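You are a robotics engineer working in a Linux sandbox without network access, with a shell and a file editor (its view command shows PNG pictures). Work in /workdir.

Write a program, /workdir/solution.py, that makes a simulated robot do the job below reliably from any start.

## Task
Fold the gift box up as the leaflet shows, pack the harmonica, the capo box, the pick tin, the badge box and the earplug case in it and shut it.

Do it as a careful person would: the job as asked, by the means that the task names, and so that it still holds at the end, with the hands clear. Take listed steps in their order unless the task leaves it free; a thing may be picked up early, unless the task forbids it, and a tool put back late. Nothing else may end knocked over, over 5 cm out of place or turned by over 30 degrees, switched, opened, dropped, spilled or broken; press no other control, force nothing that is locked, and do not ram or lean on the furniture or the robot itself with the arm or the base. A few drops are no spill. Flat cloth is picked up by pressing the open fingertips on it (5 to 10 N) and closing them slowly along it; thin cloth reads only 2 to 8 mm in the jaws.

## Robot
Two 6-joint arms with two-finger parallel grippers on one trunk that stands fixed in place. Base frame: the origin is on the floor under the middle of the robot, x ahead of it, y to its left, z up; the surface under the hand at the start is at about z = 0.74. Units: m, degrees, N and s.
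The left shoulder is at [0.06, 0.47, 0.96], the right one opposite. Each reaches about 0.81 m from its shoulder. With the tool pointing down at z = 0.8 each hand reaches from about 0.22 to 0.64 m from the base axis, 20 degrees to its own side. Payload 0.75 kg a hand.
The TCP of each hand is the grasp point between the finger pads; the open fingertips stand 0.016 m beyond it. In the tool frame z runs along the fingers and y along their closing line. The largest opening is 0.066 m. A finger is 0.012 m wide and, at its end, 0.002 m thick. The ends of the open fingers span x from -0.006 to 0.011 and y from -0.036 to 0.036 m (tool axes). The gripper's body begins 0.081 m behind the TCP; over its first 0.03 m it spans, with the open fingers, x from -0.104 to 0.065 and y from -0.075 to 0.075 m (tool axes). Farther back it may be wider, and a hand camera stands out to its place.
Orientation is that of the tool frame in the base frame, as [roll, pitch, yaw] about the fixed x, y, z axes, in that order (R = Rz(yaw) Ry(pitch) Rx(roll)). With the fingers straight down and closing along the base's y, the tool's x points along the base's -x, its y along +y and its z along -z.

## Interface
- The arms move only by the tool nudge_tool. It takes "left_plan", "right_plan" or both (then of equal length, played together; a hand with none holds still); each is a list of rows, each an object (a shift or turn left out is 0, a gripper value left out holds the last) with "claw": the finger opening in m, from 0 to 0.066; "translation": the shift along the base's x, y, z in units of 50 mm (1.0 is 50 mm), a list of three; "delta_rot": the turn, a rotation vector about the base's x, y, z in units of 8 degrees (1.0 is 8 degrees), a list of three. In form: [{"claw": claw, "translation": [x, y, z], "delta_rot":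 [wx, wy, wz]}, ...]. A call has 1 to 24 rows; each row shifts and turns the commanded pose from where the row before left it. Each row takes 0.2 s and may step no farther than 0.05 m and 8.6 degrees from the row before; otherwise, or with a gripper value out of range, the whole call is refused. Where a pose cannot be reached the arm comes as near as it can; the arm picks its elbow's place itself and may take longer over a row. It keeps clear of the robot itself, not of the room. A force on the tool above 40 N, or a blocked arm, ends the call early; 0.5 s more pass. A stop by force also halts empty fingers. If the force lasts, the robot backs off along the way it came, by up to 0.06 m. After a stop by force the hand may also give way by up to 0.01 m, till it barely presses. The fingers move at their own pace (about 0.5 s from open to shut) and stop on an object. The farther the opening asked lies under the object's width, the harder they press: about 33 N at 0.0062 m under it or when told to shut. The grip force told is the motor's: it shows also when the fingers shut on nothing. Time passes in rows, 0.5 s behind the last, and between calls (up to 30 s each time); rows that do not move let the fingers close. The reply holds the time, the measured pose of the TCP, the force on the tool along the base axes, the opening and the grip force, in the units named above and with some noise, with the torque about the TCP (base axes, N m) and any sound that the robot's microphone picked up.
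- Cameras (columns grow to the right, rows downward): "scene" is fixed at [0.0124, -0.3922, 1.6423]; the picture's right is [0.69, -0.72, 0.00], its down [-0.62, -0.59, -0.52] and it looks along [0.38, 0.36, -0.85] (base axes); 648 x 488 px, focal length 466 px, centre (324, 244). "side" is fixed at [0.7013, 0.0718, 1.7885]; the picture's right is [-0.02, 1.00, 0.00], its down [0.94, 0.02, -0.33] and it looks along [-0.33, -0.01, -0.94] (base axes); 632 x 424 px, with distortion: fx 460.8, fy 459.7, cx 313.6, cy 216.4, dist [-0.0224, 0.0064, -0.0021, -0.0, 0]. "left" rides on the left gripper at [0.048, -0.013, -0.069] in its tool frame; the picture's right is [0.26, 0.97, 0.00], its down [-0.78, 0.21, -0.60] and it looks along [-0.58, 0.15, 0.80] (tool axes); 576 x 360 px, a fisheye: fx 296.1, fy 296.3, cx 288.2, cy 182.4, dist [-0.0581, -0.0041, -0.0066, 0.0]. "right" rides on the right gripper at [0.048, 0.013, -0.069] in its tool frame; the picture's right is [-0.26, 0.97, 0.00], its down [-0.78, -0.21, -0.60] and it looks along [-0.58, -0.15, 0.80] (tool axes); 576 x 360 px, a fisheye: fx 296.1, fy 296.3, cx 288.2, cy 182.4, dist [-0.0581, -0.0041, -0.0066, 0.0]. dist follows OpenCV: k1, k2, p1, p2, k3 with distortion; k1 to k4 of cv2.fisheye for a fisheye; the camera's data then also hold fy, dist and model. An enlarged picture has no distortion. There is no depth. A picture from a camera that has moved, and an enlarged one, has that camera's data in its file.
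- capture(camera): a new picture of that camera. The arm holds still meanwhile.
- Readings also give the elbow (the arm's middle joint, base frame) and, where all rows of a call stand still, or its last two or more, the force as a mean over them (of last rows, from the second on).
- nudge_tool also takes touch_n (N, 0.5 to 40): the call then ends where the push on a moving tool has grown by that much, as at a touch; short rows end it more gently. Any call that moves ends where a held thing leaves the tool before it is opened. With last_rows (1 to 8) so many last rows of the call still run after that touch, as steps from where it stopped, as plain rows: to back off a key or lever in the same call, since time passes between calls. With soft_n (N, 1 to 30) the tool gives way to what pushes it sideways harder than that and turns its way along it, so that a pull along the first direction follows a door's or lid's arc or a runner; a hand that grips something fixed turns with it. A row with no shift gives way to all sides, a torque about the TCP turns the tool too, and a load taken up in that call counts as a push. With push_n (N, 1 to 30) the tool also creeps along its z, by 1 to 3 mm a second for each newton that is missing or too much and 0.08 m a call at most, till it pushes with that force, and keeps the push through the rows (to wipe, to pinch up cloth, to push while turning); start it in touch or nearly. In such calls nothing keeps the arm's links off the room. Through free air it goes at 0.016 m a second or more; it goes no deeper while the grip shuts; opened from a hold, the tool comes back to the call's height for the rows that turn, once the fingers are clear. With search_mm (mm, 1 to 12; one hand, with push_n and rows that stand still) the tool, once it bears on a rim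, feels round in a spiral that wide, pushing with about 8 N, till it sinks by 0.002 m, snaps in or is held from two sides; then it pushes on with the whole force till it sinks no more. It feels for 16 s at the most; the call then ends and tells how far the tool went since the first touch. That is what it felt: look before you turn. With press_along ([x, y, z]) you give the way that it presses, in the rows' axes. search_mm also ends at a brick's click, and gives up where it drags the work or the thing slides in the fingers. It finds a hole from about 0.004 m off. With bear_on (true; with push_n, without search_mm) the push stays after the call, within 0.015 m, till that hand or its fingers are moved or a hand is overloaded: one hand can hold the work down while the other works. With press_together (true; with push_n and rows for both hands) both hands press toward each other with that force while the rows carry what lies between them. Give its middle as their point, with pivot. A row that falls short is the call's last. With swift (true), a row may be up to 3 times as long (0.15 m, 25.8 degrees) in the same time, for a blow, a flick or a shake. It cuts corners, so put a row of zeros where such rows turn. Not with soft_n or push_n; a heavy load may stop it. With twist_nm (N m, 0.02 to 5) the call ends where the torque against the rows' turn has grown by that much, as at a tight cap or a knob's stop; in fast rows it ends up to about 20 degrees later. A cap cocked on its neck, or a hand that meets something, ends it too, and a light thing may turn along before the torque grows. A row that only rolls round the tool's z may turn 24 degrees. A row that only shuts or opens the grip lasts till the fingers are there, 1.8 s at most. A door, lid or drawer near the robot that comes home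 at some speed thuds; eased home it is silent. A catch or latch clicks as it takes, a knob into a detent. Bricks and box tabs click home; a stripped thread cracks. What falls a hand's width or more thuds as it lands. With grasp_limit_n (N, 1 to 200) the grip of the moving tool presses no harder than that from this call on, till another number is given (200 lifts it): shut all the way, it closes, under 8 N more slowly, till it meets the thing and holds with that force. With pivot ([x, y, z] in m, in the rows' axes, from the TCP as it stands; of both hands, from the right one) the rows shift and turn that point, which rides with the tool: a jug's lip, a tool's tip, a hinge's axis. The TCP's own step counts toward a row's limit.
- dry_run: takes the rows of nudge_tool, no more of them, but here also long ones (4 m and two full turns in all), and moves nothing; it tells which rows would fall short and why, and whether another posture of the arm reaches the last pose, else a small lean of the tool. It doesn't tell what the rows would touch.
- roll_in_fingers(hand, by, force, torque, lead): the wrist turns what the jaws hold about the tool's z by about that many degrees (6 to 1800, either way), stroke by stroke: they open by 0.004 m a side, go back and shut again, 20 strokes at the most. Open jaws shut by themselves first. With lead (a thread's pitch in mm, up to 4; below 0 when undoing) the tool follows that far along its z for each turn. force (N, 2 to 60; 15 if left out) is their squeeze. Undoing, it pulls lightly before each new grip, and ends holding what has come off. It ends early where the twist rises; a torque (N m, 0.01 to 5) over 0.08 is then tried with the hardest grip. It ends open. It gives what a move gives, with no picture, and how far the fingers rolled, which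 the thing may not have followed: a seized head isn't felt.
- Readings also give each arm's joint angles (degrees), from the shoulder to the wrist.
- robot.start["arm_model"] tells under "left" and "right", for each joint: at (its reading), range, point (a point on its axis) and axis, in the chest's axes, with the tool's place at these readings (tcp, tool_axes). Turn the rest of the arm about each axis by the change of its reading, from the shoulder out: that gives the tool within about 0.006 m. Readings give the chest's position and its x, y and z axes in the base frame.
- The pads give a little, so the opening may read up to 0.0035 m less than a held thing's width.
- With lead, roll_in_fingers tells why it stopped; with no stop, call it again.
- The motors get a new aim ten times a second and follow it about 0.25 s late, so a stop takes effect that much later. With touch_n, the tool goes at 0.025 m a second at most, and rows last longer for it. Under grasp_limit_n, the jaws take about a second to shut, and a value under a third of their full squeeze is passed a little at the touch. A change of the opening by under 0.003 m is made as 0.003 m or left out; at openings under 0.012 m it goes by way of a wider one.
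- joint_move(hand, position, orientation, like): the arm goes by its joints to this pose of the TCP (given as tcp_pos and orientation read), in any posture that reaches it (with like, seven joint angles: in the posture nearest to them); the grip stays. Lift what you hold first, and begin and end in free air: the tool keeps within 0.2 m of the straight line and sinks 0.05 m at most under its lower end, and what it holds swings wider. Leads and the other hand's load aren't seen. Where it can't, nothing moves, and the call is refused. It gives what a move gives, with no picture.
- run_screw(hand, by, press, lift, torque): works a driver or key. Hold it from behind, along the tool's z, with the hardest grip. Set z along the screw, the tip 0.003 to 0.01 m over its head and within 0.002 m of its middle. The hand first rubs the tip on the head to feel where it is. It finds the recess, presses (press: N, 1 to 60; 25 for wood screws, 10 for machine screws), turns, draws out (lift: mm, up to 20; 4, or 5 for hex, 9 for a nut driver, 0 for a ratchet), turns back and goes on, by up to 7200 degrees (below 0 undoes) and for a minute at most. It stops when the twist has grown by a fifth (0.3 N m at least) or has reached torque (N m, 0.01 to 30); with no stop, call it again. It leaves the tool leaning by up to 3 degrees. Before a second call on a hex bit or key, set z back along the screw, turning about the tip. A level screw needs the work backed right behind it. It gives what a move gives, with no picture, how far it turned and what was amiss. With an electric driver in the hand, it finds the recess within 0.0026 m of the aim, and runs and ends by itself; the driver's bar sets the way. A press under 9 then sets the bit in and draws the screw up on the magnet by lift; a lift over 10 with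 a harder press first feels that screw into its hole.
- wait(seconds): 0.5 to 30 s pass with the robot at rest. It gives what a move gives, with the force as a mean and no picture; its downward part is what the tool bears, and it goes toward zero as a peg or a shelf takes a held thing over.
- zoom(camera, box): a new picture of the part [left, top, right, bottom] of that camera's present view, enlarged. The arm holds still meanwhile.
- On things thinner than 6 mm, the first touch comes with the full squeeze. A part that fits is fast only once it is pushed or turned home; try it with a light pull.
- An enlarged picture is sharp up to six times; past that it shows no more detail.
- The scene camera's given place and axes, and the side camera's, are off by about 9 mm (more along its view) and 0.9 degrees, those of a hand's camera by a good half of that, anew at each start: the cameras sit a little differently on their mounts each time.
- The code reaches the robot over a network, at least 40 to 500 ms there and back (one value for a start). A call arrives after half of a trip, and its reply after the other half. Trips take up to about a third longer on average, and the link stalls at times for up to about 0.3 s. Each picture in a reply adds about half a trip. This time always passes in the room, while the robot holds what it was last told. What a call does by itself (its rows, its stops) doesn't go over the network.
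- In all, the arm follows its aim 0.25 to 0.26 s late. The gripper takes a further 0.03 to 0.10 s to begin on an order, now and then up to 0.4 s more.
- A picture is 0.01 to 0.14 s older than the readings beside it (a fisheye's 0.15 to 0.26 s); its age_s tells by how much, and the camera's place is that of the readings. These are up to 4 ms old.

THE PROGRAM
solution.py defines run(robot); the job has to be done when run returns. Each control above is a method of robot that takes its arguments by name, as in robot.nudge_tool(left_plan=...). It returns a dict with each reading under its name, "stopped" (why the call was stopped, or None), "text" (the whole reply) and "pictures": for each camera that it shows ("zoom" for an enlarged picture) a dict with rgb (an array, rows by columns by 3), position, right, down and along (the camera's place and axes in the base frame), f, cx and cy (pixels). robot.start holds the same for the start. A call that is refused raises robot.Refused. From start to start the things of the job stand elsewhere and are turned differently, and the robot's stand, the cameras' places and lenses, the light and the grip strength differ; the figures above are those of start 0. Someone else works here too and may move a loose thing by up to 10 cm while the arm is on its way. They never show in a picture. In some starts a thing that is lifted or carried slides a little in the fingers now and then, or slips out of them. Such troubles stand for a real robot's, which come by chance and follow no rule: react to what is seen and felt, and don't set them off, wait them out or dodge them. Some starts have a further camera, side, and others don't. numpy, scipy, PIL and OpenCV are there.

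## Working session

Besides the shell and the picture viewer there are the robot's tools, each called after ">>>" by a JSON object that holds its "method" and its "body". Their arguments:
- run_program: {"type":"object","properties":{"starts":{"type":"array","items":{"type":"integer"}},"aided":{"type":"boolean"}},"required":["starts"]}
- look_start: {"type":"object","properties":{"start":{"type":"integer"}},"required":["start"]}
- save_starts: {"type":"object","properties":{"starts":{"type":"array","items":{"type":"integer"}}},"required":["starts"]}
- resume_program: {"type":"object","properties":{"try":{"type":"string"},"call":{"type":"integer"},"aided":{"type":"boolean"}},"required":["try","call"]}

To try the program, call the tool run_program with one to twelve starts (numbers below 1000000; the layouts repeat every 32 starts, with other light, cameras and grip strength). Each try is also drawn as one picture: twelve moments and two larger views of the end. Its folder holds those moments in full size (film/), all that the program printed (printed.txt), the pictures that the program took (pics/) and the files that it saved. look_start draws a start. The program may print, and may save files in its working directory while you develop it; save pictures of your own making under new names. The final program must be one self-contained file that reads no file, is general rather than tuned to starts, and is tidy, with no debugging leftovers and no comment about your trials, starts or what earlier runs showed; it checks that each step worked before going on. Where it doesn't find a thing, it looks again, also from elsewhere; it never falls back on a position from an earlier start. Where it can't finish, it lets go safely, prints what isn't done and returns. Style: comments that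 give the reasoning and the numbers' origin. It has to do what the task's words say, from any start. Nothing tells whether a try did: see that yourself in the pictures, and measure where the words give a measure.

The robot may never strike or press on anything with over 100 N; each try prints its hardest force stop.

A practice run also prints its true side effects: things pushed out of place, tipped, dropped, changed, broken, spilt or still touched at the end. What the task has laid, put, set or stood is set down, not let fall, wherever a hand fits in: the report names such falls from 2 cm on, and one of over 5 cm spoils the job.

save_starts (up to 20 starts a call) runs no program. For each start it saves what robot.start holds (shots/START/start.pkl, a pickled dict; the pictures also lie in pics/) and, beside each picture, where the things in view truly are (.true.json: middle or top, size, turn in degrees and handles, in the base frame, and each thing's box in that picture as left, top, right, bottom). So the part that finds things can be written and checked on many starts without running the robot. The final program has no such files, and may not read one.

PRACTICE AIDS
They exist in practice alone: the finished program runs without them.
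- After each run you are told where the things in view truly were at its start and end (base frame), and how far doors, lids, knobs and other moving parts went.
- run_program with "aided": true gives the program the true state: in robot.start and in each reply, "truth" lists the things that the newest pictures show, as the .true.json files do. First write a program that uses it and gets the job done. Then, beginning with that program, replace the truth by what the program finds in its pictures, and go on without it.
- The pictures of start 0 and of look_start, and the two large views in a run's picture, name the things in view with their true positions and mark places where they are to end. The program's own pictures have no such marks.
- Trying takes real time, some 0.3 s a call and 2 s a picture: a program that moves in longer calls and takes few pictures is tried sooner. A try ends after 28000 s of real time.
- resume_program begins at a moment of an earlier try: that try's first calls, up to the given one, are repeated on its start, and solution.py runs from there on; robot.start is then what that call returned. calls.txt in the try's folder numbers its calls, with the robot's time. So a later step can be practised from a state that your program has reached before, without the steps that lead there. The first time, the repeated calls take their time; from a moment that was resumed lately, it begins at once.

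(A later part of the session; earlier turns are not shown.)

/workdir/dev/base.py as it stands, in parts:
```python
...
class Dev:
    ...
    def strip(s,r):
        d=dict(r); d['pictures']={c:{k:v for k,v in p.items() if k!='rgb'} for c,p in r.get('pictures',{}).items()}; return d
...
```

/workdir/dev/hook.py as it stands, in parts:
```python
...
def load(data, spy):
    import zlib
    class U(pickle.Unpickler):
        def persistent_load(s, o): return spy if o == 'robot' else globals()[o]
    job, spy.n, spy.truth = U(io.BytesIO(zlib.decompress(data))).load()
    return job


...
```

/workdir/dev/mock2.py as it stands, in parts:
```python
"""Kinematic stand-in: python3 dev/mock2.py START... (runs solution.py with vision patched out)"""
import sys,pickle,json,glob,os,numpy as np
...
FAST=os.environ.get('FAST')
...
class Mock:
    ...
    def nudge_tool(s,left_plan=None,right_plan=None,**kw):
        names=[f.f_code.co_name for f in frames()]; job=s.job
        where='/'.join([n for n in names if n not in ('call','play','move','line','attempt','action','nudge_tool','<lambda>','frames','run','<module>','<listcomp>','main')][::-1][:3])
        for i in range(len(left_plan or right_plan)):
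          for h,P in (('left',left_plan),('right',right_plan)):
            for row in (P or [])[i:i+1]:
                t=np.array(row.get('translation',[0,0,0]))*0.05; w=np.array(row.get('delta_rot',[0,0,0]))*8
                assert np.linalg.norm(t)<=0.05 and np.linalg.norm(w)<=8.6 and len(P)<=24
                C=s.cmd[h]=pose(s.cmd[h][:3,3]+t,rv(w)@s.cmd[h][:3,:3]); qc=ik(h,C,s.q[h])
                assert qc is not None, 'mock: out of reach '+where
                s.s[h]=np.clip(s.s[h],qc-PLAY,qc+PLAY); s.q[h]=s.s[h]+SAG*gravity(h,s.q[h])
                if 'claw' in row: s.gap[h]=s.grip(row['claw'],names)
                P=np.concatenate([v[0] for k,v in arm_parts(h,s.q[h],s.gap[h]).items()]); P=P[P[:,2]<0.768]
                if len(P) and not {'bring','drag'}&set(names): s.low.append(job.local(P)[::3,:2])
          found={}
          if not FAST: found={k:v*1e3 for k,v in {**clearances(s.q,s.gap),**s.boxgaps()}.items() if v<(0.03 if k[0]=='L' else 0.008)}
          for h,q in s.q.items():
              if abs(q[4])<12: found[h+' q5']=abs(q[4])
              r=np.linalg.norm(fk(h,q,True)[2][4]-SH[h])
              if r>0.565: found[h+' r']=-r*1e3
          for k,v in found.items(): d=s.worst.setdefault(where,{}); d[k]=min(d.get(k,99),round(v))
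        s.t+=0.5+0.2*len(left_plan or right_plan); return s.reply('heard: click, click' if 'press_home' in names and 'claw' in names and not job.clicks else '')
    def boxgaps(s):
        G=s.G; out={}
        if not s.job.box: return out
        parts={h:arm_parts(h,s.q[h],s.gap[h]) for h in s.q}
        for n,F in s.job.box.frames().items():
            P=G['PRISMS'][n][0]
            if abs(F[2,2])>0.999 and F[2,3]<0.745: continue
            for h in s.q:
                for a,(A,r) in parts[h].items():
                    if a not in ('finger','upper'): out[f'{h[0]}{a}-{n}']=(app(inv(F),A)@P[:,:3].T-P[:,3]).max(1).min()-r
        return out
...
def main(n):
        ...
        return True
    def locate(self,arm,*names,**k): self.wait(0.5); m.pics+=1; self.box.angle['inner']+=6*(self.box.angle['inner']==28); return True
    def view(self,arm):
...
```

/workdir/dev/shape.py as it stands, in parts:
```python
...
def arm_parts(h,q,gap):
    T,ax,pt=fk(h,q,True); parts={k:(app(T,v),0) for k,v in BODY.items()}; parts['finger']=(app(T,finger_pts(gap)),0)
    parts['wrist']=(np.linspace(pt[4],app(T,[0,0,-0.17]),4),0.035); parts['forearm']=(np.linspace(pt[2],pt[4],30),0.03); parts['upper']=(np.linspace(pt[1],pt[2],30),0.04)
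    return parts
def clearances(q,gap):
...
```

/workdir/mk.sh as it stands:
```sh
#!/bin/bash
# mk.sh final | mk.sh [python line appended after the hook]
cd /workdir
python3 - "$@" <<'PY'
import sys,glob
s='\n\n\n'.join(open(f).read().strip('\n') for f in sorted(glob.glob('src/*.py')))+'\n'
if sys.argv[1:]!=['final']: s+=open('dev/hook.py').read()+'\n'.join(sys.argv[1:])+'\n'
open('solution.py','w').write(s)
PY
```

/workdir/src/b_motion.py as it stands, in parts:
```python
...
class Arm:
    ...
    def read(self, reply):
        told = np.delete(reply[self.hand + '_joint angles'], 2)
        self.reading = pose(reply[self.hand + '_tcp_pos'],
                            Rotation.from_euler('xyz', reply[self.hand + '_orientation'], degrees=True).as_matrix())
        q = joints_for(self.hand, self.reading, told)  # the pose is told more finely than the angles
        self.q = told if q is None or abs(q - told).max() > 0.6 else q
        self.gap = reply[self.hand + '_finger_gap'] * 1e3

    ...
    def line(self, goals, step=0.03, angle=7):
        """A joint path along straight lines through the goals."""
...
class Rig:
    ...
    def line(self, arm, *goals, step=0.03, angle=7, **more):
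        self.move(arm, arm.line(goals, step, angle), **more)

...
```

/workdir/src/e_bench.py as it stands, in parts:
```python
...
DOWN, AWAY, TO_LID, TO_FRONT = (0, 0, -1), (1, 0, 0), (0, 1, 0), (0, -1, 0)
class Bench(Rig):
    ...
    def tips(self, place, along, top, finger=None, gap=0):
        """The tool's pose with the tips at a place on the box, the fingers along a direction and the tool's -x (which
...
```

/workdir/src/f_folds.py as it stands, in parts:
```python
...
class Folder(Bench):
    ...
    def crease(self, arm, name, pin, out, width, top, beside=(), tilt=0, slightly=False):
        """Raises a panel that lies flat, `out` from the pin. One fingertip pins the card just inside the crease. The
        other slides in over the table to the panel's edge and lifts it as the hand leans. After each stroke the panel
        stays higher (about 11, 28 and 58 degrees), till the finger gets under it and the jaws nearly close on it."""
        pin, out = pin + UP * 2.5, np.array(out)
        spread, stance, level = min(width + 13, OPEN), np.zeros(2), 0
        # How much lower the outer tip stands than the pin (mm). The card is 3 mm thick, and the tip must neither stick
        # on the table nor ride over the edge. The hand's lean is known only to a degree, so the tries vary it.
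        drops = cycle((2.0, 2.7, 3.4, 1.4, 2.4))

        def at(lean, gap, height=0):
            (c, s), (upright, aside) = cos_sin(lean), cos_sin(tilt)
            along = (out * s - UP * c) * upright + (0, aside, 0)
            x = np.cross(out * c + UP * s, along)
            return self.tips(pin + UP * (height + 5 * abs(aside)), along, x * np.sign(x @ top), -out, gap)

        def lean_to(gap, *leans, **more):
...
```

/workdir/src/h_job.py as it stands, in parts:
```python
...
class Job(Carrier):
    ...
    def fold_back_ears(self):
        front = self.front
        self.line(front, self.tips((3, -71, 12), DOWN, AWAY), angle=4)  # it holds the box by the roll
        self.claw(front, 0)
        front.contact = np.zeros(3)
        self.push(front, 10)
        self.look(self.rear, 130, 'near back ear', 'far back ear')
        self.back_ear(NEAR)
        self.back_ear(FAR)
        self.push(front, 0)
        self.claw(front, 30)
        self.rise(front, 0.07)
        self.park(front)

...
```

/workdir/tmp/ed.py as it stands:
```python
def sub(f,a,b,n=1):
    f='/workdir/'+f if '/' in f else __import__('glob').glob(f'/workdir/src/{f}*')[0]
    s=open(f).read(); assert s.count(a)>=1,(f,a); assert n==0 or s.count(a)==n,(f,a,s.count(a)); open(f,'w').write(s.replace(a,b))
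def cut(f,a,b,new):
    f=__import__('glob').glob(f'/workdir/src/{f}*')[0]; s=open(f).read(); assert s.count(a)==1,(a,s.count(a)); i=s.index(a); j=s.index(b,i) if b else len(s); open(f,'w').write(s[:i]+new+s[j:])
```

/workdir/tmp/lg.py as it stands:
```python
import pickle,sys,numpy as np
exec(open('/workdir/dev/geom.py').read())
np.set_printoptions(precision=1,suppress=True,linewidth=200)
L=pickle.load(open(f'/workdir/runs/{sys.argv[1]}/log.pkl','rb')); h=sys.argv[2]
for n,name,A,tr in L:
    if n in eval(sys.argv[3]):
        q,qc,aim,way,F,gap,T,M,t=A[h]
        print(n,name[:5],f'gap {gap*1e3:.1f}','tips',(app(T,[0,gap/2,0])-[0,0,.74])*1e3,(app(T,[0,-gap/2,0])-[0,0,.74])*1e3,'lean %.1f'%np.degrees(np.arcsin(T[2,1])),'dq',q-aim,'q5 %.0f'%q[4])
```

```bash
cd /workdir && python3 - <<'PY'
exec(open('/workdir/tmp/ed.py').read())
sub('dev/mock2.py',"if not FAST: found={k:v*1e3 for k,v in {**clearances(s.q,s.gap),**s.boxgaps()}.items()","Q={h:job.arms[h].aim if job.arms[h].force.any() and not P_ else q for (h,q),P_ in zip(s.q.items(),(left_plan,right_plan))}\n          if not FAST: found={k:v*1e3 for k,v in {**clearances(Q,s.gap),**s.boxgaps(Q)}.items()")
sub('dev/mock2.py',"def boxgaps(s):","def boxgaps(s,Q):")
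sub('dev/mock2.py',"parts={h:arm_parts(h,s.q[h],s.gap[h]) for h in s.q}","parts={h:arm_parts(h,Q[h],s.gap[h]) for h in s.q}")
sub('dev/mock2.py',"self.box.angle['inner']+=6*(self.box.angle['inner']==28);","self.box.angle['inner']+=6*(self.box.angle['inner']==28); self.box.angle['lid']+=3*(self.box.angle['lid']==88);")
sub('h',"self.line(front, self.tips((3, -71, 12), DOWN, AWAY), angle=4)  # it holds the box by the roll","self.line(front, self.tips((3, -71, 12), (0, 0.09, -1), AWAY), angle=4)  # it holds the box by the roll")
PY
./mk.sh; python3 dev/mock2.py 0 | cut -c1-330
```

```text
0 harm:10 pick:12 244 !! ['heard: click, click']
harm>box:16 capo>box:inf capo:inf PULL capo>box:27 pick>box:16 badg>box:12 earp>box:3 DONE 615
   calls 615 pics 61 time 1182
     make_room/bring/carry {'rd405-leaflet': -22}
     make_room/bring/seek {'rd405-leaflet': -13}
     raise_sides/crease/strokes {'rbar-table': -2}
     raise_sides/crease/land {'right r': -567}
     raise_sides/crease/rise {'right r': -569}
     raise_sides/crease/bent {'right r': -569}
     raise_sides/overbend/go {'right r': -579}
     raise_sides/overbend {'right r': -570}
     roll_front_wall/roll/follow {'Lbar-Rbar': 27}
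     roll_front_wall/press_home {'Lfinger-Rbar': 29, 'Ld405-Rwrist': 21, 'Ld405-Rmotor': 20, 'Ld405-Rforearm': 27, 'Lfinger-Rfish': 20}
     roll_front_wall/press_home/push {'Lfinger-Rfish': 24, 'Lbar-Rfish': 18, 'lbar-platform': 4, 'lfish-near side': 4}
     roll_front_wall/press_home/claw {'Lfinger-Rfish': 23}
     roll_front_wall/press_home/rise {'Lbar-Rfish': 19, 'lbar-platform': 5, 'lfish-near side': 7, 'Lfinger-Rfish': 23}
     fold_back_ears/back_ear {'Ld405-Rbar': 15, 'Ld405-Rmotor': 15, 'Ld405-Rfish': 22, 'Lfish-Rbar': 14}
     fold_wings_and_flap/crease/strokes {'lbar-table': 1}
     fold_wings_and_flap/slide/drag {'rfish-near side': -1}
     fold_wings_and_flap/overbend {'Ld405-Rbar': 26}
     raise_back_wall/hold/push {'rfish-top': 1, 'rfish-front': 3, 'rfish-inner': 0, 'rfish-near front ear': 3}
     raise_back_wall/lift_lid/go {'lfish-flap': 3}
     raise_back_wall/lift_lid/claw {'lfish-flap': 3}
     raise_back_wall/raise_back {'lfish-flap': -1, 'lmotor-flap': 0, 'lfish-lid': -1, 'lwrist-flap': -2, 'lbar-flap': 2}
     raise_back_wall/rise {'rfish-near front ear': 3, 'rfish-front': 0, 'rfish-top': -1, 'rfish-inner': 1}
     pack/bring/carry {'rfish-near side': 4, 'rd405-leaflet': -44, 'rbar-leaflet': -30, 'rfinger-leaflet': -38, 'rfish-leaflet': -21, 'rd405-near side': -1, 'ld405-platform': 2}
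     pack/bring/seek {'rd405-leaflet': -64, 'rfinger-leaflet': -7, 'right q5': 1, 'right r': -565}
     pack/bring/pull {'rd405-leaflet': -65, 'rfinger-leaflet': -81, 'rbar-leaflet': -15, 'rfish-leaflet': -2, 'rmotor-leaflet': 4, 'right q5': 0}
     shut/close_lid {'Lfinger-Rfinger': 27}
     shut/close_lid/lower {'Lfinger-Rfinger': 27, 'lfish-lid': 2}
```

```bash
cd /workdir && python3 - <<'PY'
exec(open('/workdir/tmp/ed.py').read())
sub('f',"cycle((2.0, 2.7, 3.4, 1.4, 2.4))","cycle((2.3, 3.2, 1.5, 4.0, 2.7))")
PY
./mk.sh
```

```text
(no output)
```

>>> {"method": "run_program", "body": {"starts": [0,1,20,2], "aided": true}}

```text
start 0: the program ran to its end; ended at 1012 s after 505 calls; force stops 2, the hardest at 40 N; side effects: gift box is still touched; picture: runs/067_start0/film.png
truly, at the start (base frame, m): gift box middle [0.485, -0.011, 0.741], turned -7.0 degrees; harmonica middle [0.46, -0.323, 0.75], turned -115.0 degrees; gift box inside top [0.485, -0.009, 0.743], turned -7.0 degrees; capo box middle [0.684, -0.29, 0.75], turned 118.0 degrees; pick tin middle [0.339, -0.344, 0.749], turned 112.0 degrees; badge box middle [0.353, 0.388, 0.749], turned -152.0 degrees; earplug case middle [0.531, 0.378, 0.75], turned -108.0 degrees; gift box left back ear middle [0.375, 0.106, 0.741], turned to 0.0 degrees (shut 90.0, open 0.0); gift box inner wall middle [0.465, -0.173, 0.741], turned to -0.0 degrees (shut 90.0, open 0.0); gift box wall top middle [0.469, -0.143, 0.741], turned to -0.0 degrees (shut 90.0, open 0.0); gift box left side middle [0.363, 0.004, 0.741], turned to 0.0 degrees (shut 90.0, open 0.0); gift box left front ear middle [0.351, -0.098, 0.741], turned to -0.0 degrees (shut 90.0, open 0.0); gift box left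 lid wing middle [0.399, 0.205, 0.741], turned to 0.0 degrees (shut 90.0, open 0.0); gift box front wall middle [0.473, -0.114, 0.741], turned to -0.0 degrees (shut 90.0, open 0.0); gift box back wall middle [0.498, 0.091, 0.741], turned to -0.0 degrees (shut 90.0, open 0.0); gift box lid middle [0.51, 0.189, 0.741], turned to 0.0 degrees (shut 90.0, open 0.0)
truly, at the end (base frame, m): gift box middle [0.384, -0.051, 0.741], turned -1.0 degrees; harmonica middle [0.553, -0.364, 0.75], turned 180.0 degrees; gift box inside top [0.384, -0.05, 0.743], turned -1.0 degrees; capo box middle [0.684, -0.29, 0.75], turned 118.0 degrees; pick tin middle [0.331, -0.442, 0.749], turned 0.0 degrees; badge box middle [0.353, 0.388, 0.749], turned -152.0 degrees; earplug case middle [0.531, 0.378, 0.75], turned -108.0 degrees; gift box back wall middle [0.386, 0.052, 0.742], turned to 0.0 degrees (shut 90.0, open 0.0); gift box right side middle [0.481, -0.054, 0.768], turned to 89.2 degrees (shut 90.0, open 0.0); gift box right back ear middle [0.492, 0.047, 0.768], turned to -17.6 degrees (shut 90.0, open 0.0); gift box left side middle [0.286, -0.049, 0.768], turned to 87.2 degrees (shut 90.0, open 0.0); gift box left back ear middle [0.271, 0.048, 0.767], turned to -35.3 degrees (shut 90.0, open 0.0); gift box right front ear middle [0.45, -0.13, 0.768], turned to 83.1 degrees (shut 90.0, open 0.0); gift box lid middle [0.389, 0.15, 0.742], turned to -0.0 degrees (shut 90.0, open 0.0); gift box left front ear middle [0.313, -0.127, 0.769], turned to 81.5 degrees (shut 90.0, open 0.0); gift box front wall middle [0.382, -0.155, 0.742], turned to 0.1 degrees (shut 90.0, open 0.0)
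truly, parts that move: gift box left back ear turns from 90 (shut) to 0 (open) degrees: 0 at the start, -65.8 to 0.4 on the way, -35.3 at the end; gift box inner wall turns from 90 (shut) to 0 (open) degrees: -0 at the start, -0 to 75.3 on the way, 29.7 at the end; gift box wall top turns from 90 (shut) to 0 (open) degrees: -0 at the start, -1.2 to 13.2 on the way, -1.2 at the end; gift box left side turns from 90 (shut) to 0 (open) degrees: 0 at the start, 0 to 158.4 on the way, 87.2 at the end; gift box left front ear turns from 90 (shut) to 0 (open) degrees: -0 at the start, -65.5 to 144 on the way, 81.5 at the end; gift box left lid wing turns from 90 (shut) to 0 (open) degrees: 0 at the start, 0 to 0.6 on the way, 0.5 at the end; gift box front wall turns from 90 (shut) to 0 (open) degrees: -0 at the start, -0.2 to 0.7 on the way, 0.1 at the end; gift box back wall turns from 90 (shut) to 0 (open) degrees: -0 at the start, -0.3 to 4.9 on the way, 0 at the end
[0@0] [1@60] [2@103] raise the near side: not done yet
162 !! ['stopped in row 2 (right hand): the force on the tool passed ']
raise the near side: stopped in row 2 (right hand): the force on the tool passed its limit at 40 N (the readings are from after the stop); the commanded pose is now the measured one
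raise the near side: not done yet
180 !! ['stopped in row 2 (right hand): the force on the tool passed ']
raise the near side: stopped in row 2 (right hand): the force on the tool passed its limit at 40 N (the readings are from after the stop); the commanded pose is now the measured one
raise the near side: not done yet
raise the inner: not done yet
raise the inner: not done yet
raise the inner: not done yet
[3@396] [4@421] lock the front wall: the two walls are not pinched together
lock the front wall: not done yet
lock the front wall: the two walls are not pinched together
lock the front wall: not done yet
lock the front wall: the two walls are not pinched together
lock the front wall: not done yet
TROUBLE roll the front wall over 505 could not lock the front wall

start 1: the program ran to its end; ended at 1004 s after 464 calls; force stops 0; side effects: gift box is still touched; picture: runs/067_start1/film.png
truly, at the start (base frame, m): gift box middle [0.45, -0.063, 0.741], turned 24.0 degrees; harmonica middle [0.62, -0.464, 0.75], turned 49.0 degrees; gift box inside top [0.449, -0.061, 0.743], turned 24.0 degrees; capo box middle [0.476, -0.323, 0.75], turned -115.0 degrees; pick tin middle [0.358, -0.316, 0.749], turned -62.0 degrees; badge box middle [0.475, 0.312, 0.749], turned 176.0 degrees; earplug case middle [0.435, 0.468, 0.75], turned 111.0 degrees; gift box left front ear middle [0.379, -0.206, 0.741], turned to -0.0 degrees (shut 90.0, open 0.0); gift box left side middle [0.337, -0.113, 0.741], turned to 0.0 degrees (shut 90.0, open 0.0); gift box front wall middle [0.491, -0.157, 0.741], turned to -0.0 degrees (shut 90.0, open 0.0); gift box wall top middle [0.504, -0.185, 0.741], turned to -0.0 degrees (shut 90.0, open 0.0); gift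 box inner wall middle [0.515, -0.212, 0.741], turned to -0.0 degrees (shut 90.0, open 0.0); gift box left back ear middle [0.296, -0.019, 0.741], turned to 0.0 degrees (shut 90.0, open 0.0); gift box left lid wing middle [0.264, 0.079, 0.741], turned to 0.0 degrees (shut 90.0, open 0.0); gift box lid middle [0.368, 0.121, 0.741], turned to -0.0 degrees (shut 90.0, open 0.0); gift box back wall middle [0.408, 0.032, 0.741], turned to -0.0 degrees (shut 90.0, open 0.0)
truly, at the end (base frame, m): gift box middle [0.385, -0.048, 0.741], turned 1.0 degrees; harmonica middle [0.62, -0.464, 0.75], turned 49.0 degrees; gift box inside top [0.385, -0.046, 0.743], turned 1.0 degrees; capo box middle [0.538, -0.375, 0.75], turned 180.0 degrees; pick tin middle [0.361, -0.437, 0.749], turned -1.0 degrees; badge box middle [0.525, 0.351, 0.749], turned 175.0 degrees; earplug case middle [0.435, 0.468, 0.75], turned 111.0 degrees; gift box back wall middle [0.383, 0.055, 0.741], turned to 0.0 degrees (shut 90.0, open 0.0); gift box right side middle [0.482, -0.046, 0.768], turned to 90.0 degrees (shut 90.0, open 0.0); gift box right back ear middle [0.497, 0.051, 0.768], turned to -36.4 degrees (shut 90.0, open 0.0); gift box left side middle [0.288, -0.05, 0.768], turned to 87.3 degrees (shut 90.0, open 0.0); gift box left back ear middle [0.27, 0.048, 0.767], turned to -31.5 degrees (shut 90.0, open 0.0); gift box right front ear middle [0.454, -0.124, 0.768], turned to 81.4 degrees (shut 90.0, open 0.0); gift box left front ear middle [0.318, -0.126, 0.769], turned to 82.5 degrees (shut 90.0, open 0.0); gift box front wall middle [0.388, -0.151, 0.742], turned to 0.1 degrees (shut 90.0, open 0.0); gift box lid middle [0.381, 0.153, 0.741], turned to -0.0 degrees (shut 90.0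, open 0.0)
truly, parts that move: gift box left front ear turns from 90 (shut) to 0 (open) degrees: -0 at the start, -61.4 to 143 on the way, 82.5 at the end; gift box left side turns from 90 (shut) to 0 (open) degrees: 0 at the start, 0 to 157.1 on the way, 87.3 at the end; gift box front wall turns from 90 (shut) to 0 (open) degrees: -0 at the start, -0.1 to 14.4 on the way, 0.1 at the end; gift box wall top turns from 90 (shut) to 0 (open) degrees: -0 at the start, -1.1 to 13.2 on the way, -1 at the end; gift box inner wall turns from 90 (shut) to 0 (open) degrees: -0 at the start, -0 to 78.3 on the way, 30.7 at the end; gift box left back ear turns from 90 (shut) to 0 (open) degrees: 0 at the start, -61.7 to 0 on the way, -31.5 at the end; gift box left lid wing turns from 90 (shut) to 0 (open) degrees: 0 at the start, 0 to 0.3 on the way, 0.3 at the end; gift box lid turns from 90 (shut) to 0 (open) degrees: -0 at the start, -0 to -0 on the way, -0 at the end
[0@0] [1@56] move the badge box: the badge box is not between the fingers
[2@115] raise the near side: not done yet
raise the inner: not done yet
raise the inner: not done yet
[3@355] [4@380] lock the front wall: the two walls are not pinched together
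lock the front wall: not done yet
lock the front wall: the two walls are not pinched together
lock the front wall: not done yet
lock the front wall: the two walls are not pinched together
lock the front wall: not done yet
TROUBLE roll the front wall over 464 could not lock the front wall

start 20: the program ran to its end; ended at 928 s after 464 calls; force stops 1, the hardest at 40 N; side effects: gift box is still touched; picture: runs/067_start20/film.png
truly, at the start (base frame, m): gift box middle [0.398, -0.081, 0.741], turned 169.0 degrees; harmonica middle [0.535, -0.384, 0.75], turned -123.0 degrees; gift box inside top [0.397, -0.083, 0.743], turned 169.0 degrees; capo box middle [0.502, -0.543, 0.75], turned -59.0 degrees; pick tin middle [0.335, -0.491, 0.749], turned 43.0 degrees; badge box middle [0.404, 0.256, 0.749], turned -165.0 degrees; earplug case middle [0.442, 0.389, 0.75], turned -57.0 degrees; gift box right front ear middle [0.297, 0.044, 0.741], turned to -0.0 degrees (shut 90.0, open 0.0); gift box front wall middle [0.418, 0.02, 0.741], turned to -0.0 degrees (shut 90.0, open 0.0); gift box wall top middle [0.424, 0.049, 0.741], turned to -0.0 degrees (shut 90.0, open 0.0); gift box inner wall middle [0.43, 0.078, 0.741], turned to -0.0 degrees (shut 90.0, open 0.0); gift box right side middle [0.277, -0.057, 0.741], turned to 0.0 degrees (shut 90.0, open 0.0); gift box lid flap middle [0.339, -0.37, 0.741], turned to 0.0 degrees (shut 90.0, open 0.0); gift box left front ear middle [0.539, -0.005, 0.741], turned to -0.0 degrees (shut 90.0, open 0.0); gift box right back ear middle [0.257, -0.157, 0.741], turned to 0.0 degrees (shut 90.0, open 0.0); gift box lid middle [0.358, -0.278, 0.741], turned to 0.0 degrees (shut 90.0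, open 0.0)
truly, at the end (base frame, m): gift box middle [0.379, 0.041, 0.741], turned 178.0 degrees; harmonica middle [0.535, -0.384, 0.75], turned -123.0 degrees; gift box inside top [0.379, 0.039, 0.743], turned 178.0 degrees; capo box middle [0.502, -0.543, 0.75], turned -59.0 degrees; pick tin middle [0.335, -0.491, 0.749], turned 43.0 degrees; badge box middle [0.519, 0.301, 0.749], turned -180.0 degrees; earplug case middle [0.438, 0.446, 0.75], turned -23.0 degrees; gift box back wall middle [0.376, -0.062, 0.741], turned to 0.0 degrees (shut 90.0, open 0.0); gift box left side middle [0.476, 0.038, 0.768], turned to 89.5 degrees (shut 90.0, open 0.0); gift box left back ear middle [0.489, -0.061, 0.768], turned to -33.3 degrees (shut 90.0, open 0.0); gift box right side middle [0.282, 0.045, 0.768], turned to 89.3 degrees (shut 90.0, open 0.0); gift box right back ear middle [0.266, -0.054, 0.768], turned to -27.1 degrees (shut 90.0, open 0.0); gift box left front ear middle [0.449, 0.114, 0.768], turned to 85.3 degrees (shut 90.0, open 0.0); gift box right front ear middle [0.314, 0.119, 0.768], turned to 84.5 degrees (shut 90.0, open 0.0); gift box front wall middle [0.383, 0.144, 0.745], turned to 6.7 degrees (shut 90.0, open 0.0); gift box lid middle [0.372, -0.16, 0.741], turned to -0.0 degrees (shut 90.0, open 0.0)
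truly, parts that move: gift box right front ear turns from 90 (shut) to 0 (open) degrees: -0 at the start, -61.3 to 142.7 on the way, 84.5 at the end; gift box front wall turns from 90 (shut) to 0 (open) degrees: -0 at the start, -0.1 to 36.8 on the way, 6.7 at the end; gift box wall top turns from 90 (shut) to 0 (open) degrees: -0 at the start, -4 to 12.6 on the way, -1.6 at the end; gift box inner wall turns from 90 (shut) to 0 (open) degrees: -0 at the start, -0 to 122.1 on the way, 48.3 at the end; gift box right side turns from 90 (shut) to 0 (open) degrees: 0 at the start, 0 to 157.1 on the way, 89.3 at the end; gift box lid flap turns from 90 (shut) to 0 (open) degrees: 0 at the start, 0 to 0 on the way, -0 at the end; gift box left front ear turns from 90 (shut) to 0 (open) degrees: -0 at the start, -61.4 to 144.3 on the way, 85.3 at the end; gift box right back ear turns from 90 (shut) to 0 (open) degrees: 0 at the start, -61.6 to 0 on the way, -27.1 at the end
[0@0] [1@56] [2@98] slide the box: not done yet
raise the far side: not done yet
raise the far side: not done yet
raise the inner: not done yet
raise the inner: not done yet
raise the inner: not done yet
295 !! ['stopped in row 2 (left hand): the held thing left the tool; ']
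raise the inner: stopped in row 2 (left hand): the held thing left the tool; the commanded pose is now the measured one
[3@360] [4@385] 401 !! ['stopped in row 4 (left hand): the force on the tool passed i']
lock the front wall: stopped in row 4 (left hand): the force on the tool passed its limit at 40 N (the readings are from after the stop); the commanded pose is now the measured one
lock the front wall: not done yet
lock the front wall: the two walls are not pinched together
lock the front wall: not done yet
lock the front wall: the two walls are not pinched together
lock the front wall: not done yet
TROUBLE roll the front wall over 464 could not lock the front wall

start 2: the program ran to its end; ended at 924 s after 457 calls; force stops 0; side effects: gift box is still touched; picture: runs/067_start2/film.png
truly, at the start (base frame, m): gift box middle [0.372, -0.03, 0.741], turned 25.0 degrees; harmonica middle [0.627, -0.292, 0.75], turned -75.0 degrees; gift box inside top [0.371, -0.029, 0.743], turned 25.0 degrees; capo box middle [0.336, -0.299, 0.75], turned -93.0 degrees; pick tin middle [0.318, -0.403, 0.749], turned 120.0 degrees; badge box middle [0.342, 0.422, 0.749], turned 123.0 degrees; earplug case middle [0.528, 0.417, 0.75], turned -37.0 degrees; gift box lid middle [0.286, 0.152, 0.741], turned to -0.0 degrees (shut 90.0, open 0.0); gift box back wall middle [0.328, 0.063, 0.741], turned to -0.0 degrees (shut 90.0, open 0.0); gift box right lid wing middle [0.386, 0.203, 0.741], turned to 0.0 degrees (shut 90.0, open 0.0); gift box right back ear middle [0.439, 0.115, 0.741], turned to 0.0 degrees (shut 90.0, open 0.0); gift box lid flap middle [0.246, 0.236, 0.741], turned to 0.0 degrees (shut 90.0, open 0.0); gift box left lid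 wing middle [0.183, 0.107, 0.741], turned to 0.0 degrees (shut 90.0, open 0.0); gift box left back ear middle [0.217, 0.01, 0.741], turned to 0.0 degrees (shut 90.0, open 0.0); gift box right side middle [0.483, 0.023, 0.741], turned to 0.0 degrees (shut 90.0, open 0.0); gift box left front ear middle [0.305, -0.175, 0.741], turned to -0.0 degrees (shut 90.0, open 0.0)
truly, at the end (base frame, m): gift box middle [0.391, -0.047, 0.741], turned 1.0 degrees; harmonica middle [0.627, -0.292, 0.75], turned -75.0 degrees; gift box inside top [0.391, -0.045, 0.743], turned 1.0 degrees; capo box middle [0.416, -0.44, 0.75], turned -180.0 degrees; pick tin middle [0.318, -0.44, 0.749], turned 179.0 degrees; badge box middle [0.342, 0.422, 0.749], turned 123.0 degrees; earplug case middle [0.528, 0.417, 0.75], turned -37.0 degrees; gift box back wall middle [0.39, 0.056, 0.741], turned to 0.0 degrees (shut 90.0, open 0.0); gift box right side middle [0.488, -0.045, 0.768], turned to 88.5 degrees (shut 90.0, open 0.0); gift box right back ear middle [0.498, 0.055, 0.768], turned to -22.0 degrees (shut 90.0, open 0.0); gift box left side middle [0.294, -0.049, 0.768], turned to 87.8 degrees (shut 90.0, open 0.0); gift box left back ear middle [0.276, 0.049, 0.767], turned to -33.7 degrees (shut 90.0, open 0.0); gift box right front ear middle [0.461, -0.122, 0.769], turned to 83.3 degrees (shut 90.0, open 0.0); gift box lid middle [0.388, 0.154, 0.741], turned to -0.0 degrees (shut 90.0, open 0.0); gift box left front ear middle [0.324, -0.125, 0.769], turned to 83.5 degrees (shut 90.0, open 0.0); gift box front wall middle [0.393, -0.15, 0.744], turned to 5.0 degrees (shut 90.0, open 0.0)
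truly, parts that move: gift box lid turns from 90 (shut) to 0 (open) degrees: -0 at the start, -0 to 0.1 on the way, -0 at the end; gift box back wall turns from 90 (shut) to 0 (open) degrees: -0 at the start, -0.1 to 1.2 on the way, 0 at the end; gift box right lid wing turns from 90 (shut) to 0 (open) degrees: 0 at the start, 0 to 0 on the way, 0 at the end; gift box right back ear turns from 90 (shut) to 0 (open) degrees: 0 at the start, -43 to 0.1 on the way, -22 at the end; gift box lid flap turns from 90 (shut) to 0 (open) degrees: 0 at the start, 0 to 0 on the way, 0 at the end; gift box left lid wing turns from 90 (shut) to 0 (open) degrees: 0 at the start, 0 to 0 on the way, 0 at the end; gift box left back ear turns from 90 (shut) to 0 (open) degrees: 0 at the start, -67.6 to 0 on the way, -33.7 at the end; gift box right side turns from 90 (shut) to 0 (open) degrees: 0 at the start, 0 to 151.8 on the way, 88.5 at the end
[0@0] [1@60] [2@101] slide the box: not done yet
238 !! ['stopped in row 2 (right hand): the held thing left the tool;']
raise the inner: stopped in row 2 (right hand): the held thing left the tool; the commanded pose is now the measured one
raise the inner: not done yet
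raise the inner: not done yet
[3@348] [4@373] lock the front wall: the two walls are not pinched together
lock the front wall: not done yet
lock the front wall: the two walls are not pinched together
lock the front wall: not done yet
lock the front wall: the two walls are not pinched together
lock the front wall: not done yet
TROUBLE roll the front wall over 457 could not lock the front wall
```

```bash
cd /workdir && python3 lg.py 067:0 421 450 | cut -c1-200; python3 lg.py 067:1 380 410 | cut -c1-200; python3 lg.py 066:0 357 385 | cut -c1-200
```

```text
/workdir/runs/067_start0 1 505
421 fold_front_ears/front_ear near back ear:-35 inner:38 near front ear:82 far back ear:-18 far side:89 far front ear:83 <gift 391 -60 741 -2 0> fit 0.94 moved [-1.3 -1.2] off [6.4 0.8] 0.7 far front 
422 hold/rise l[-3 103 15] e[-3 0 -7] g0  <gift 389 -57 742 -1 0> 
423 hold/go l[1 48 14] e[1 -2 2] g0 near side:87 
424 roll_front_wall/hold l[2 45 5] e[2 -5 3] g0  
425 hold/push l[2 46 5] e[2 -4 3] g0  
426 roll_front_wall/go r[1 -169 110] e[1 1 0] g66  
427 roll_front_wall/wait  
428 roll_front_wall  fit 0.94 moved [-2.1  4.3] off [6.3 2.1] -0.1 inner:39(38)
429 go/claw r[4 -174 111] e[2 1 1] g0  
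430 roll/go r[3 -189 16] e[3 -2 1] g0  
431 roll_front_wall/roll r[0 -175 15] e[0 -0 -0] g0  
432 roll/follow r[0 -120 70] e[0 -0 0] g0  
433 roll/follow r[1 -142 49] e[1 2 3] g66 inner:31 
434 roll/follow r[0 -122 57] e[0 -1 1] g66  
435 roll/follow r[2 -98 60] e[2 -1 -1] g56  
436 roll/follow r[2 -78 59] e[2 1 1] g49  
437 roll/follow r[2 -69 51] e[2 -1 0] g46  
438 roll/follow r[2 -66 43] e[2 -0 1] g49  
439 roll/follow r[2 -65 36] e[2 1 -0] g42  
440 roll/follow r[0 -66 30] e[0 -0 1] g31  
441 roll/follow r[1 -72 19] e[1 -1 1] g19  
442 roll/follow r[0 -75 15] e[-0 -1 -2] g11  
443 roll_front_wall/roll r[2 -73 17] e[2 0 1] g6  
444 roll_front_wall/claw r[2 -72 16] e[2 1 0] g66  
445 roll_front_wall/rise r[2 -74 95] e[2 -1 -1] g66  
446 back_off/push r[2 -74 96] e[2 -1 -0] g66  
447 back_off/claw r[2 -74 96] e[2 -1 -0] g66  
448 roll_front_wall/back_off r[1 -74 125] e[1 -1 -1] g66  
449 back_off/rise r[1 -74 174] e[1 -1 -2] g66  
450 hold/rise l[2 44 19] e[-0 -1 -3] g0  <gift 386 -54 742 -1 0> 
/workdir/runs/067_start1 1 464
380 fold_front_ears/front_ear near front ear:82 inner:37 near back ear:-32 far back ear:-36 far side:92 <gift 394 -55 742 1 0> fit 0.88 moved [ 1.4 -1.1] off [ 4.3 -5.1] -0.5 far front ear:85(81) inne
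381 hold/rise l[-2 100 22] e[-1 -2 -0] g0 far front ear:81 <gift 390 -52 742 1 0> 
382 hold/go l[1 48 15] e[1 -2 3] g0 near side:87 
383 roll_front_wall/hold l[1 48 4] e[1 -2 2] g0  
384 hold/push l[2 48 4] e[2 -2 2] g0  
385 roll_front_wall/go r[0 -167 109] e[0 3 -1] g66  
386 roll_front_wall/wait  
387 roll_front_wall  fit 0.90 moved [-3.9  3.9] off [ 4.4 -4.2] -0.3 inner:39(37)
388 go/claw r[4 -172 109] e[1 2 -1] g0  
389 roll/go r[1 -186 16] e[1 2 1] g0  
390 roll_front_wall/roll r[0 -174 13] e[0 -0 -2] g0  
391 roll/follow r[3 -123 69] e[3 -3 -1] g0 front:13 top:10 inner:77 far side:90 
392 roll/follow r[-0 -141 49] e[-0 2 2] g66 front:0 top:-1 inner:32 
393 roll/follow r[1 -122 54] e[1 -0 -1] g66  
394 roll/follow r[3 -97 62] e[3 0 2] g56  
395 roll/follow r[3 -79 59] e[3 0 0] g49  
396 roll/follow r[2 -68 51] e[2 -0 1] g46  
397 roll/follow r[2 -64 41] e[2 2 -0] g49  
398 roll/follow r[2 -65 36] e[2 0 0] g42  
399 roll/follow r[2 -67 30] e[2 -1 0] g31  
400 roll/follow r[2 -71 19] e[2 1 0] g19  
401 roll/follow r[2 -74 15] e[2 -0 -1] g11  
402 roll_front_wall/roll r[2 -74 15] e[2 -1 -1] g6  
403 roll_front_wall/claw r[2 -74 15] e[2 -1 -1] g66  
404 roll_front_wall/rise r[2 -75 95] e[2 -2 -1] g66  
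405 back_off/push r[2 -74 95] e[2 -1 -1] g66  
406 back_off/claw r[2 -74 96] e[2 -1 -0] g66  
407 roll_front_wall/back_off r[1 -76 124] e[1 -3 -2] g66  
408 back_off/rise r[1 -75 174] e[1 -2 -2] g66  
409 hold/rise l[5 46 21] e[1 -0 -1] g0  
410 hold/go l[1 50 14] e[1 -0 2] g0  
/workdir/runs/066_start0 1 701
357 fold_front_ears/front_ear near back ear:-36 inner:33 near front ear:82 far back ear:-40 far side:92 far front ear:82 <gift 388 -57 741 -1 0> fit 0.89 moved [ 0.3 -1. ] off [6.5 0.4] -0.2 far front
358 hold/rise l[-2 101 21] e[-1 -2 -1] g0  <gift 385 -55 742 -1 0> 
359 hold/go l[2 48 16] e[2 -2 4] g0 near side:87 
360 roll_front_wall/hold l[2 46 5] e[2 -4 3] g0  
361 hold/push l[2 46 4] e[2 -4 2] g0  
362 roll_front_wall/go r[1 -168 112] e[1 2 2] g66  
363 roll_front_wall/wait  
364 roll_front_wall  fit 0.86 moved [-1.9  2.4] off [7.7 0.9] -0.1 inner:34(33)
365 go/claw r[3 -172 111] e[1 1 1] g0  
366 roll/go r[3 -190 12] e[3 -1 1] g0  
367 roll_front_wall/roll r[2 -176 11] e[2 0 -1] g0  
368 roll/follow r[3 -123 68] e[3 -3 -2] g0 inner:62 top:10 front:30 far side:89 
369 roll/follow r[2 -143 47] e[2 -0 1] g66 inner:65 
370 roll/follow r[2 -124 54] e[2 -2 -1] g66 inner:68 front:44 far front ear:84 
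371 roll/follow r[2 -98 61] e[2 -1 0] g56 near front ear:86 front:61 far front ear:86 
372 roll/follow r[3 -79 60] e[3 0 2] g50 inner:71 front:72 
373 roll/follow r[4 -68 55] e[4 -0 4] g47 inner:74 near front ear:89 front:83 far front ear:89 
374 roll/follow r[4 -62 47] e[4 4 6] g47 inner:83 front:90 
375 roll/follow r[4 -62 41] e[4 3 4] g41 inner:104 
376 roll/follow r[3 -63 33] e[4 2 4] g31 inner:127 
377 roll/follow r[4 -68 28] e[4 3 9] g20 top:32 
378 roll/follow r[4 -71 24] e[4 2 8] g12 inner:123 top:50 
379 roll_front_wall/roll r[5 -73 22] e[5 -0 6] g9 top:57 
380 roll_front_wall/roll r[6 -73 19] e[6 -0 12] g9 inner:120 top:59 
381 roll_front_wall/press_home r[6 -73 17] e[3 0 5] g8  
382 press_home/rise l[2 46 82] e[-0 -2 -0] g0  
383 roll_front_wall/press_home l[-73 -49 92] e[2 -1 3] g0  
384 roll_front_wall/press_home l[-61 -69 73] e[4 -1 6] g0  
385 press_home/settle l[-64 -68 68] e[1 -1 1] g0  
```

```bash
cd /workdir && python3 lg.py 067:0 122 215 | cut -c1-170 | sed 's/raise_sides\///; s/strokes\///; s/crease\///'
```

```text
/workdir/runs/067_start0 1 505
122 land/go r[-119 -40 32] e[4 -0 2] g66  <gift 437 -57 742 -1 0> 
123 land/wait  
124 land  fit 1.00 moved [ 1.4 -1.8] off [8.1 0.1] -0.3 
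125 land r[-122 -41 9] e[0 -1 -0] g66  
126 land r[-122 -41 4] e[1 -1 2] g66  
127 land/push r[-122 -41 4] e[1 -1 2] g66  
128 claw r[-120 -42 4] e[3 -2 2] g60  
129 lean_to r[-120 -41 4] e[-0 -1 2] g60  
130 lean_to r[-111 -40 17] e[5 0 -1] g42 near side:4 <gift 434 -57 742 -2 0> 
131 crease r[-115 -39 26] e[2 1 -0] g39  
132 rise r[-116 -38 95] e[1 2 -1] g39  
133 go/claw r[-115 -38 98] e[1 2 2] g66  
134 go r[1 -109 128] e[1 1 -2] g66  
135 wait  
136 crease  fit 1.00 moved [-6.2  0.3] off [5.9 1.4] 0.4 near side:4(4)
137 land/go r[-122 -39 29] e[1 1 0] g66  
138 land/wait  
139 land  fit 1.00 moved [ 1.3 -1.8] off [ 7.1 -0.4] 0.1 
140 land r[-123 -39 10] e[-0 1 1] g66  
141 land r[-123 -40 4] e[0 0 3] g66  
142 land/push r[-122 -40 4] e[1 -0 3] g66  
143 claw r[-126 -40 4] e[-3 0 3] g58  <gift 430 -58 742 -2 0> 
144 lean_to r[-124 -40 4] e[-5 1 3] g54  
145 lean_to r[-117 -36 19] e[-3 4 3] g51 near side:35 <gift 434 -57 741 -2 0> 
146 push r[-113 -37 18] e[0 3 1] g41 near side:14 
147 lean_to r[-121 -38 4] e[2 1 3] g66 near side:11 <gift 445 -54 742 -1 0> 
148 push r[-120 -39 5] e[3 1 3] g65  
149 claw r[-125 -39 4] e[-2 1 3] g47 near side:4 <gift 433 -55 746 -2 3> 
150 lean_to r[-119 -36 4] e[-5 4 2] g47  <gift 440 -53 746 -2 2> 
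151 lean_to r[-106 -34 26] e[1 6 7] g46 near side:49 <gift 440 -53 741 -2 0> 
152 push r[-106 -34 27] e[1 6 7] g46  
153 lean_to r[-121 -39 4] e[2 1 3] g66 near side:22 
154 push r[-121 -40 5] e[2 0 3] g65  
155 claw r[-122 -40 4] e[1 0 3] g47 near side:15 <gift 433 -55 742 -3 0> 
156 lean_to r[-119 -37 5] e[-5 3 3] g46  <gift 437 -54 742 -3 0> 
157 lean_to r[-107 -35 25] e[-0 5 5] g46 near side:64 
158 push r[-107 -35 25] e[-0 5 5] g46  
159 lean_to r[-121 -40 4] e[2 -0 3] g65 near side:31 <gift 438 -57 742 -3 0> 
160 push r[-121 -41 5] e[2 -1 3] g65  
161 claw r[-128 -40 4] e[-5 0 2] g52  <gift 430 -58 742 -4 0> 
162 lean_to r[-125 -39 4] e[0 0 0] g60   stopped in row 2 (right hand): the force on the tool passed 
163 back_off/push r[-125 -39 4] e[-0 -0 -0] g51  
164 back_off/claw r[-124 -39 4] e[1 -1 0] g66  
165 back_off r[-130 -49 34] e[-4 -6 0] g66  
166 back_off/rise r[-127 -44 87] e[-1 -1 3] g66  
167 go r[-3 -111 134] e[-3 -1 4] g66  
168 wait  
169 crease  fit 1.00 moved [-2.1  2.2] off [6.  1.9] 0.2 near side:29(29)
170 land/go r[-124 -39 30] e[-1 1 0] g66  
171 land/wait  
172 land  fit 1.00 moved [ 1.4 -1.7] off [7.4 0.1] -0.2 
173 land r[-126 -42 6] e[-3 -2 -2] g66  
174 land r[-123 -39 4] e[-0 1 3] g66  
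175 land/push r[-123 -40 4] e[0 0 3] g66  
176 claw r[-126 -40 4] e[-3 1 3] g58  
177 lean_to r[-119 -39 4] e[-0 1 3] g44  
178 lean_to r[-108 -36 22] e[-2 4 3] g38 near side:82 
179 push r[-106 -35 24] e[0 5 5] g35 near side:85 
180 lean_to r[-106 -33 29] e[0 0 0] g60 near side:44 <gift 439 -55 742 -5 0>  stopped in row 2 (right hand): the force on the tool passed 
181 back_off/push r[-105 -34 28] e[1 -1 -1] g46  <gift 435 -55 745 -4 2> 
182 back_off/claw r[-106 -34 30] e[0 -1 1] g64  <gift 440 -55 742 -4 0> 
183 back_off r[-86 -41 38] e[-1 -4 -11] g65 back:2 <gift 459 -65 747 -4 3> 
184 back_off/rise r[-86 -42 82] e[-1 -4 -17] g66 back:5 <gift 460 -67 783 -4 14> 
185 go r[-1 -117 111] e[-2 -7 -19] g65 back:0 <gift 464 -72 742 -4 0> 
186 wait  
187 crease  fit 0.99 moved [ 30.8 -12.3] off [6.2 1.8] 0.8 near side:44(43)
188 land/go r[-121 -42 34] e[1 -3 5] g65  
189 land/wait  
190 land  fit 0.97 moved [0.8 0.1] off [6.9 1.9] 0.6 
191 land r[-127 -42 5] e[-4 -2 -3] g65  
192 land r[-127 -42 4] e[-4 -1 3] g66  
193 land/push r[-126 -42 4] e[-4 -2 3] g66  
194 land/lean_to r[-126 -42 4] e[-4 -2 3] g66  
195 claw r[-131 -42 4] e[-8 -2 3] g56  <gift 457 -73 741 -5 0> 
196 lean_to r[-119 -41 4] e[-2 -0 3] g38  <gift 460 -72 742 -5 0> 
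197 lean_to r[-104 -41 10] e[-0 -1 -6] g3 near side:127 <gift 452 -73 743 -4 1> 
198 lean_to r[-93 -38 7] e[-1 2 3] g2 near side:99 <gift 467 -69 742 -4 0> 
199 lean_to r[-119 -40 4] e[4 -0 3] g65 near side:67 <gift 473 -68 742 -3 0> 
200 crease r[-123 -41 11] e[0 -1 1] g66  
201 rise r[-123 -40 80] e[0 -0 1] g66  
202 go r[0 -112 134] e[0 -2 4] g66  
203 wait  
204 crease  fit 1.00 moved [5.8 2.9] off [5.8 1.8] 0.6 near side:68(66)
205 hold/go l[-40 292 9] e[0 -3 -3] g0  
206 drag/hold l[-41 293 5] e[-1 -2 3] g0  
207 hold/push l[-41 293 5] e[-1 -2 3] g0  
208 go/claw r[-4 -115 134] e[2 -2 4] g0  
209 hold/go r[-40 -166 13] e[-0 -1 1] g0  
210 drag/hold r[-39 -166 6] e[1 -1 4] g0  
211 hold/push r[-39 -166 6] e[1 -1 4] g0  
212 slide/drag l[-40 293 5] e[-1 -2 3] g0 r[-39 -166 6] e[1 -1 4] g0  
213 slide/drag l[-147 294 4] e[7 -0 2] g0 r[-122 -167 5] e[5 -1 3] g0  <gift 381 -61 742 -1 0> 
214 slide/drag l[-148 294 4] e[7 -0 2] g0 r[-123 -167 5] e[5 -1 3] g0  
215 seen_there/rise l[-40 296 19] e[0 1 -3] g0  
```

```bash
cd /workdir && cat > dev/creases.py <<'PY'
import sys,glob,pickle,numpy as np
for a in sys.argv[1:]:
  for d in sorted(glob.glob(f'/workdir/runs/{a}*')):
    L=pickle.load(open(d+'/log.pkl','rb')); print(d[14:]); line=''; hands=[]; A={}
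    for r in L:
        st=[s.split(':')[0] for s in r['stack']]; hands=r.get('hands') or hands; A.update(r.get('angles',{}))
        if 'crease' not in st: continue
        if 'strokes' in st:
            g=r['arms'][hands[0]]['gap']; line+=(' c' if 'claw' in st else ',')+f'{g:.0f}'+('!' if r['text'] else '')
        if 'bent' in st and 'fit' in r:
            print('  ',r['n'],r['fit'].split(' ',0)[0].split(']')[-1].split(')')[0][5:].strip()+')',line); line=''
PY
python3 dev/creases.py 066_start0 067
```

```text
066_start0
   158 near side:68(67)  c58,58,56,47,66,66 c50,50,49,49,66,65 c44,43,41,39,66,66 c40,31,5,2,66
   204 far side:57(57)  c58,58,56,40,65,65 c51,51,48,48,66,66 c43,39,22,3,66
   226 inner:15(16)  c56,56,54,54,65,65 c55,55,53,52,65
   243 inner:24(24)  c54,54,48,45,64
   260 inner:34(33)  c49,49,44,41,66
   484 near wing:63(62)  c50,50,47,34,58,58 c43,42,41,41,58,58 c37,37,34,31,58,58 c32,18,12,3,58
   517 far wing:-0(0)  c52,52,30
   533 far wing:-0(0)  c52,52,32
   570 far wing:58(58)  c41,41,41,41,58,58 c41,41,41,41,58,57 c38,38,36,34,58,58 c32,22,17,4,57
   587 flap:5(4)  c52,52,31
   617 flap:67(65)  c57,49,47,37,58,58 c51,41,39,39,58,57 c50,38,5,2,57
067_start0
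   136 near side:4(4)  c60,60,42
   169 near side:29(29)  c58,54,51,41,66,65 c47,47,46,46,66,65 c47,46,46,46,65,65 c52,60!
   187 near side:44(43)  c58,44,38,35,60!
   204 near side:68(66)  c56,38,3,2,65
   249 far side:56(56)  c58,57,56,42,66,66 c50,50,48,48,66,66 c45,37,23,2,66
   271 inner:14(15)  c56,55,54,54,65,65 c61,55,52,42,65
   288 inner:23(23)  c55,55,49,44,65
   305 inner:31(31)  c50,50,45,41,65
   322 inner:40(38)  c46,40,38,39,65
067_start1
   148 near side:3(2)  c59,59,41
   182 near side:65(64)  c52,52,50,47,66,65 c56,48,47,46,66,65 c55,46,46,42,66,65 c43,41,15,2,65
   227 far side:68(68)  c58,58,55,42,66,66 c50,50,48,47,66,66 c45,32,4,3,66
   249 inner:17(16)  c55,55,54,54,65,65 c55,55,52,41,66
   265 inner:28(27)  c54,53,48,44,65
   281 inner:38(37)  c48,41,38,39,65
067_start2
   170 near side:56(56)  c62,58,55,46,66,65 c50,50,48,46,66,65 c55,44,41,38,65,65 c38,28,20,4,66
   222 far side:58(58)  c57,56,55,42,66,66 c51,50,48,48,66,66 c44,42,40,40,66,66 c36,21,19,4,66
   246 inner:15(16)  c55,55,54,54,65,65 c55,55,52,40!
   262 inner:25(24)  c53,53,48,43,65
   278 inner:34(33)  c46,46,41,40,65
067_start20
   161 near side:58(56)  c59,59,55,40,66,65 c56,54,47,44,66,65 c42,34,23,2,66
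   193 far side:0(0)  c59,59,40
   208 far side:12(12)  c58,58,40
   230 far side:57(57)  c54,54,48,48,66,65 c43,38,22,2,66
   246 inner:1(0)  c58,58,40
   269 inner:19(18)  c61,52,51,48,64,64 c57,48,48,48,65
   285 inner:29(27)  c60,48,46,44,65
   303 inner:39(36)  c60,44,40,38!
```

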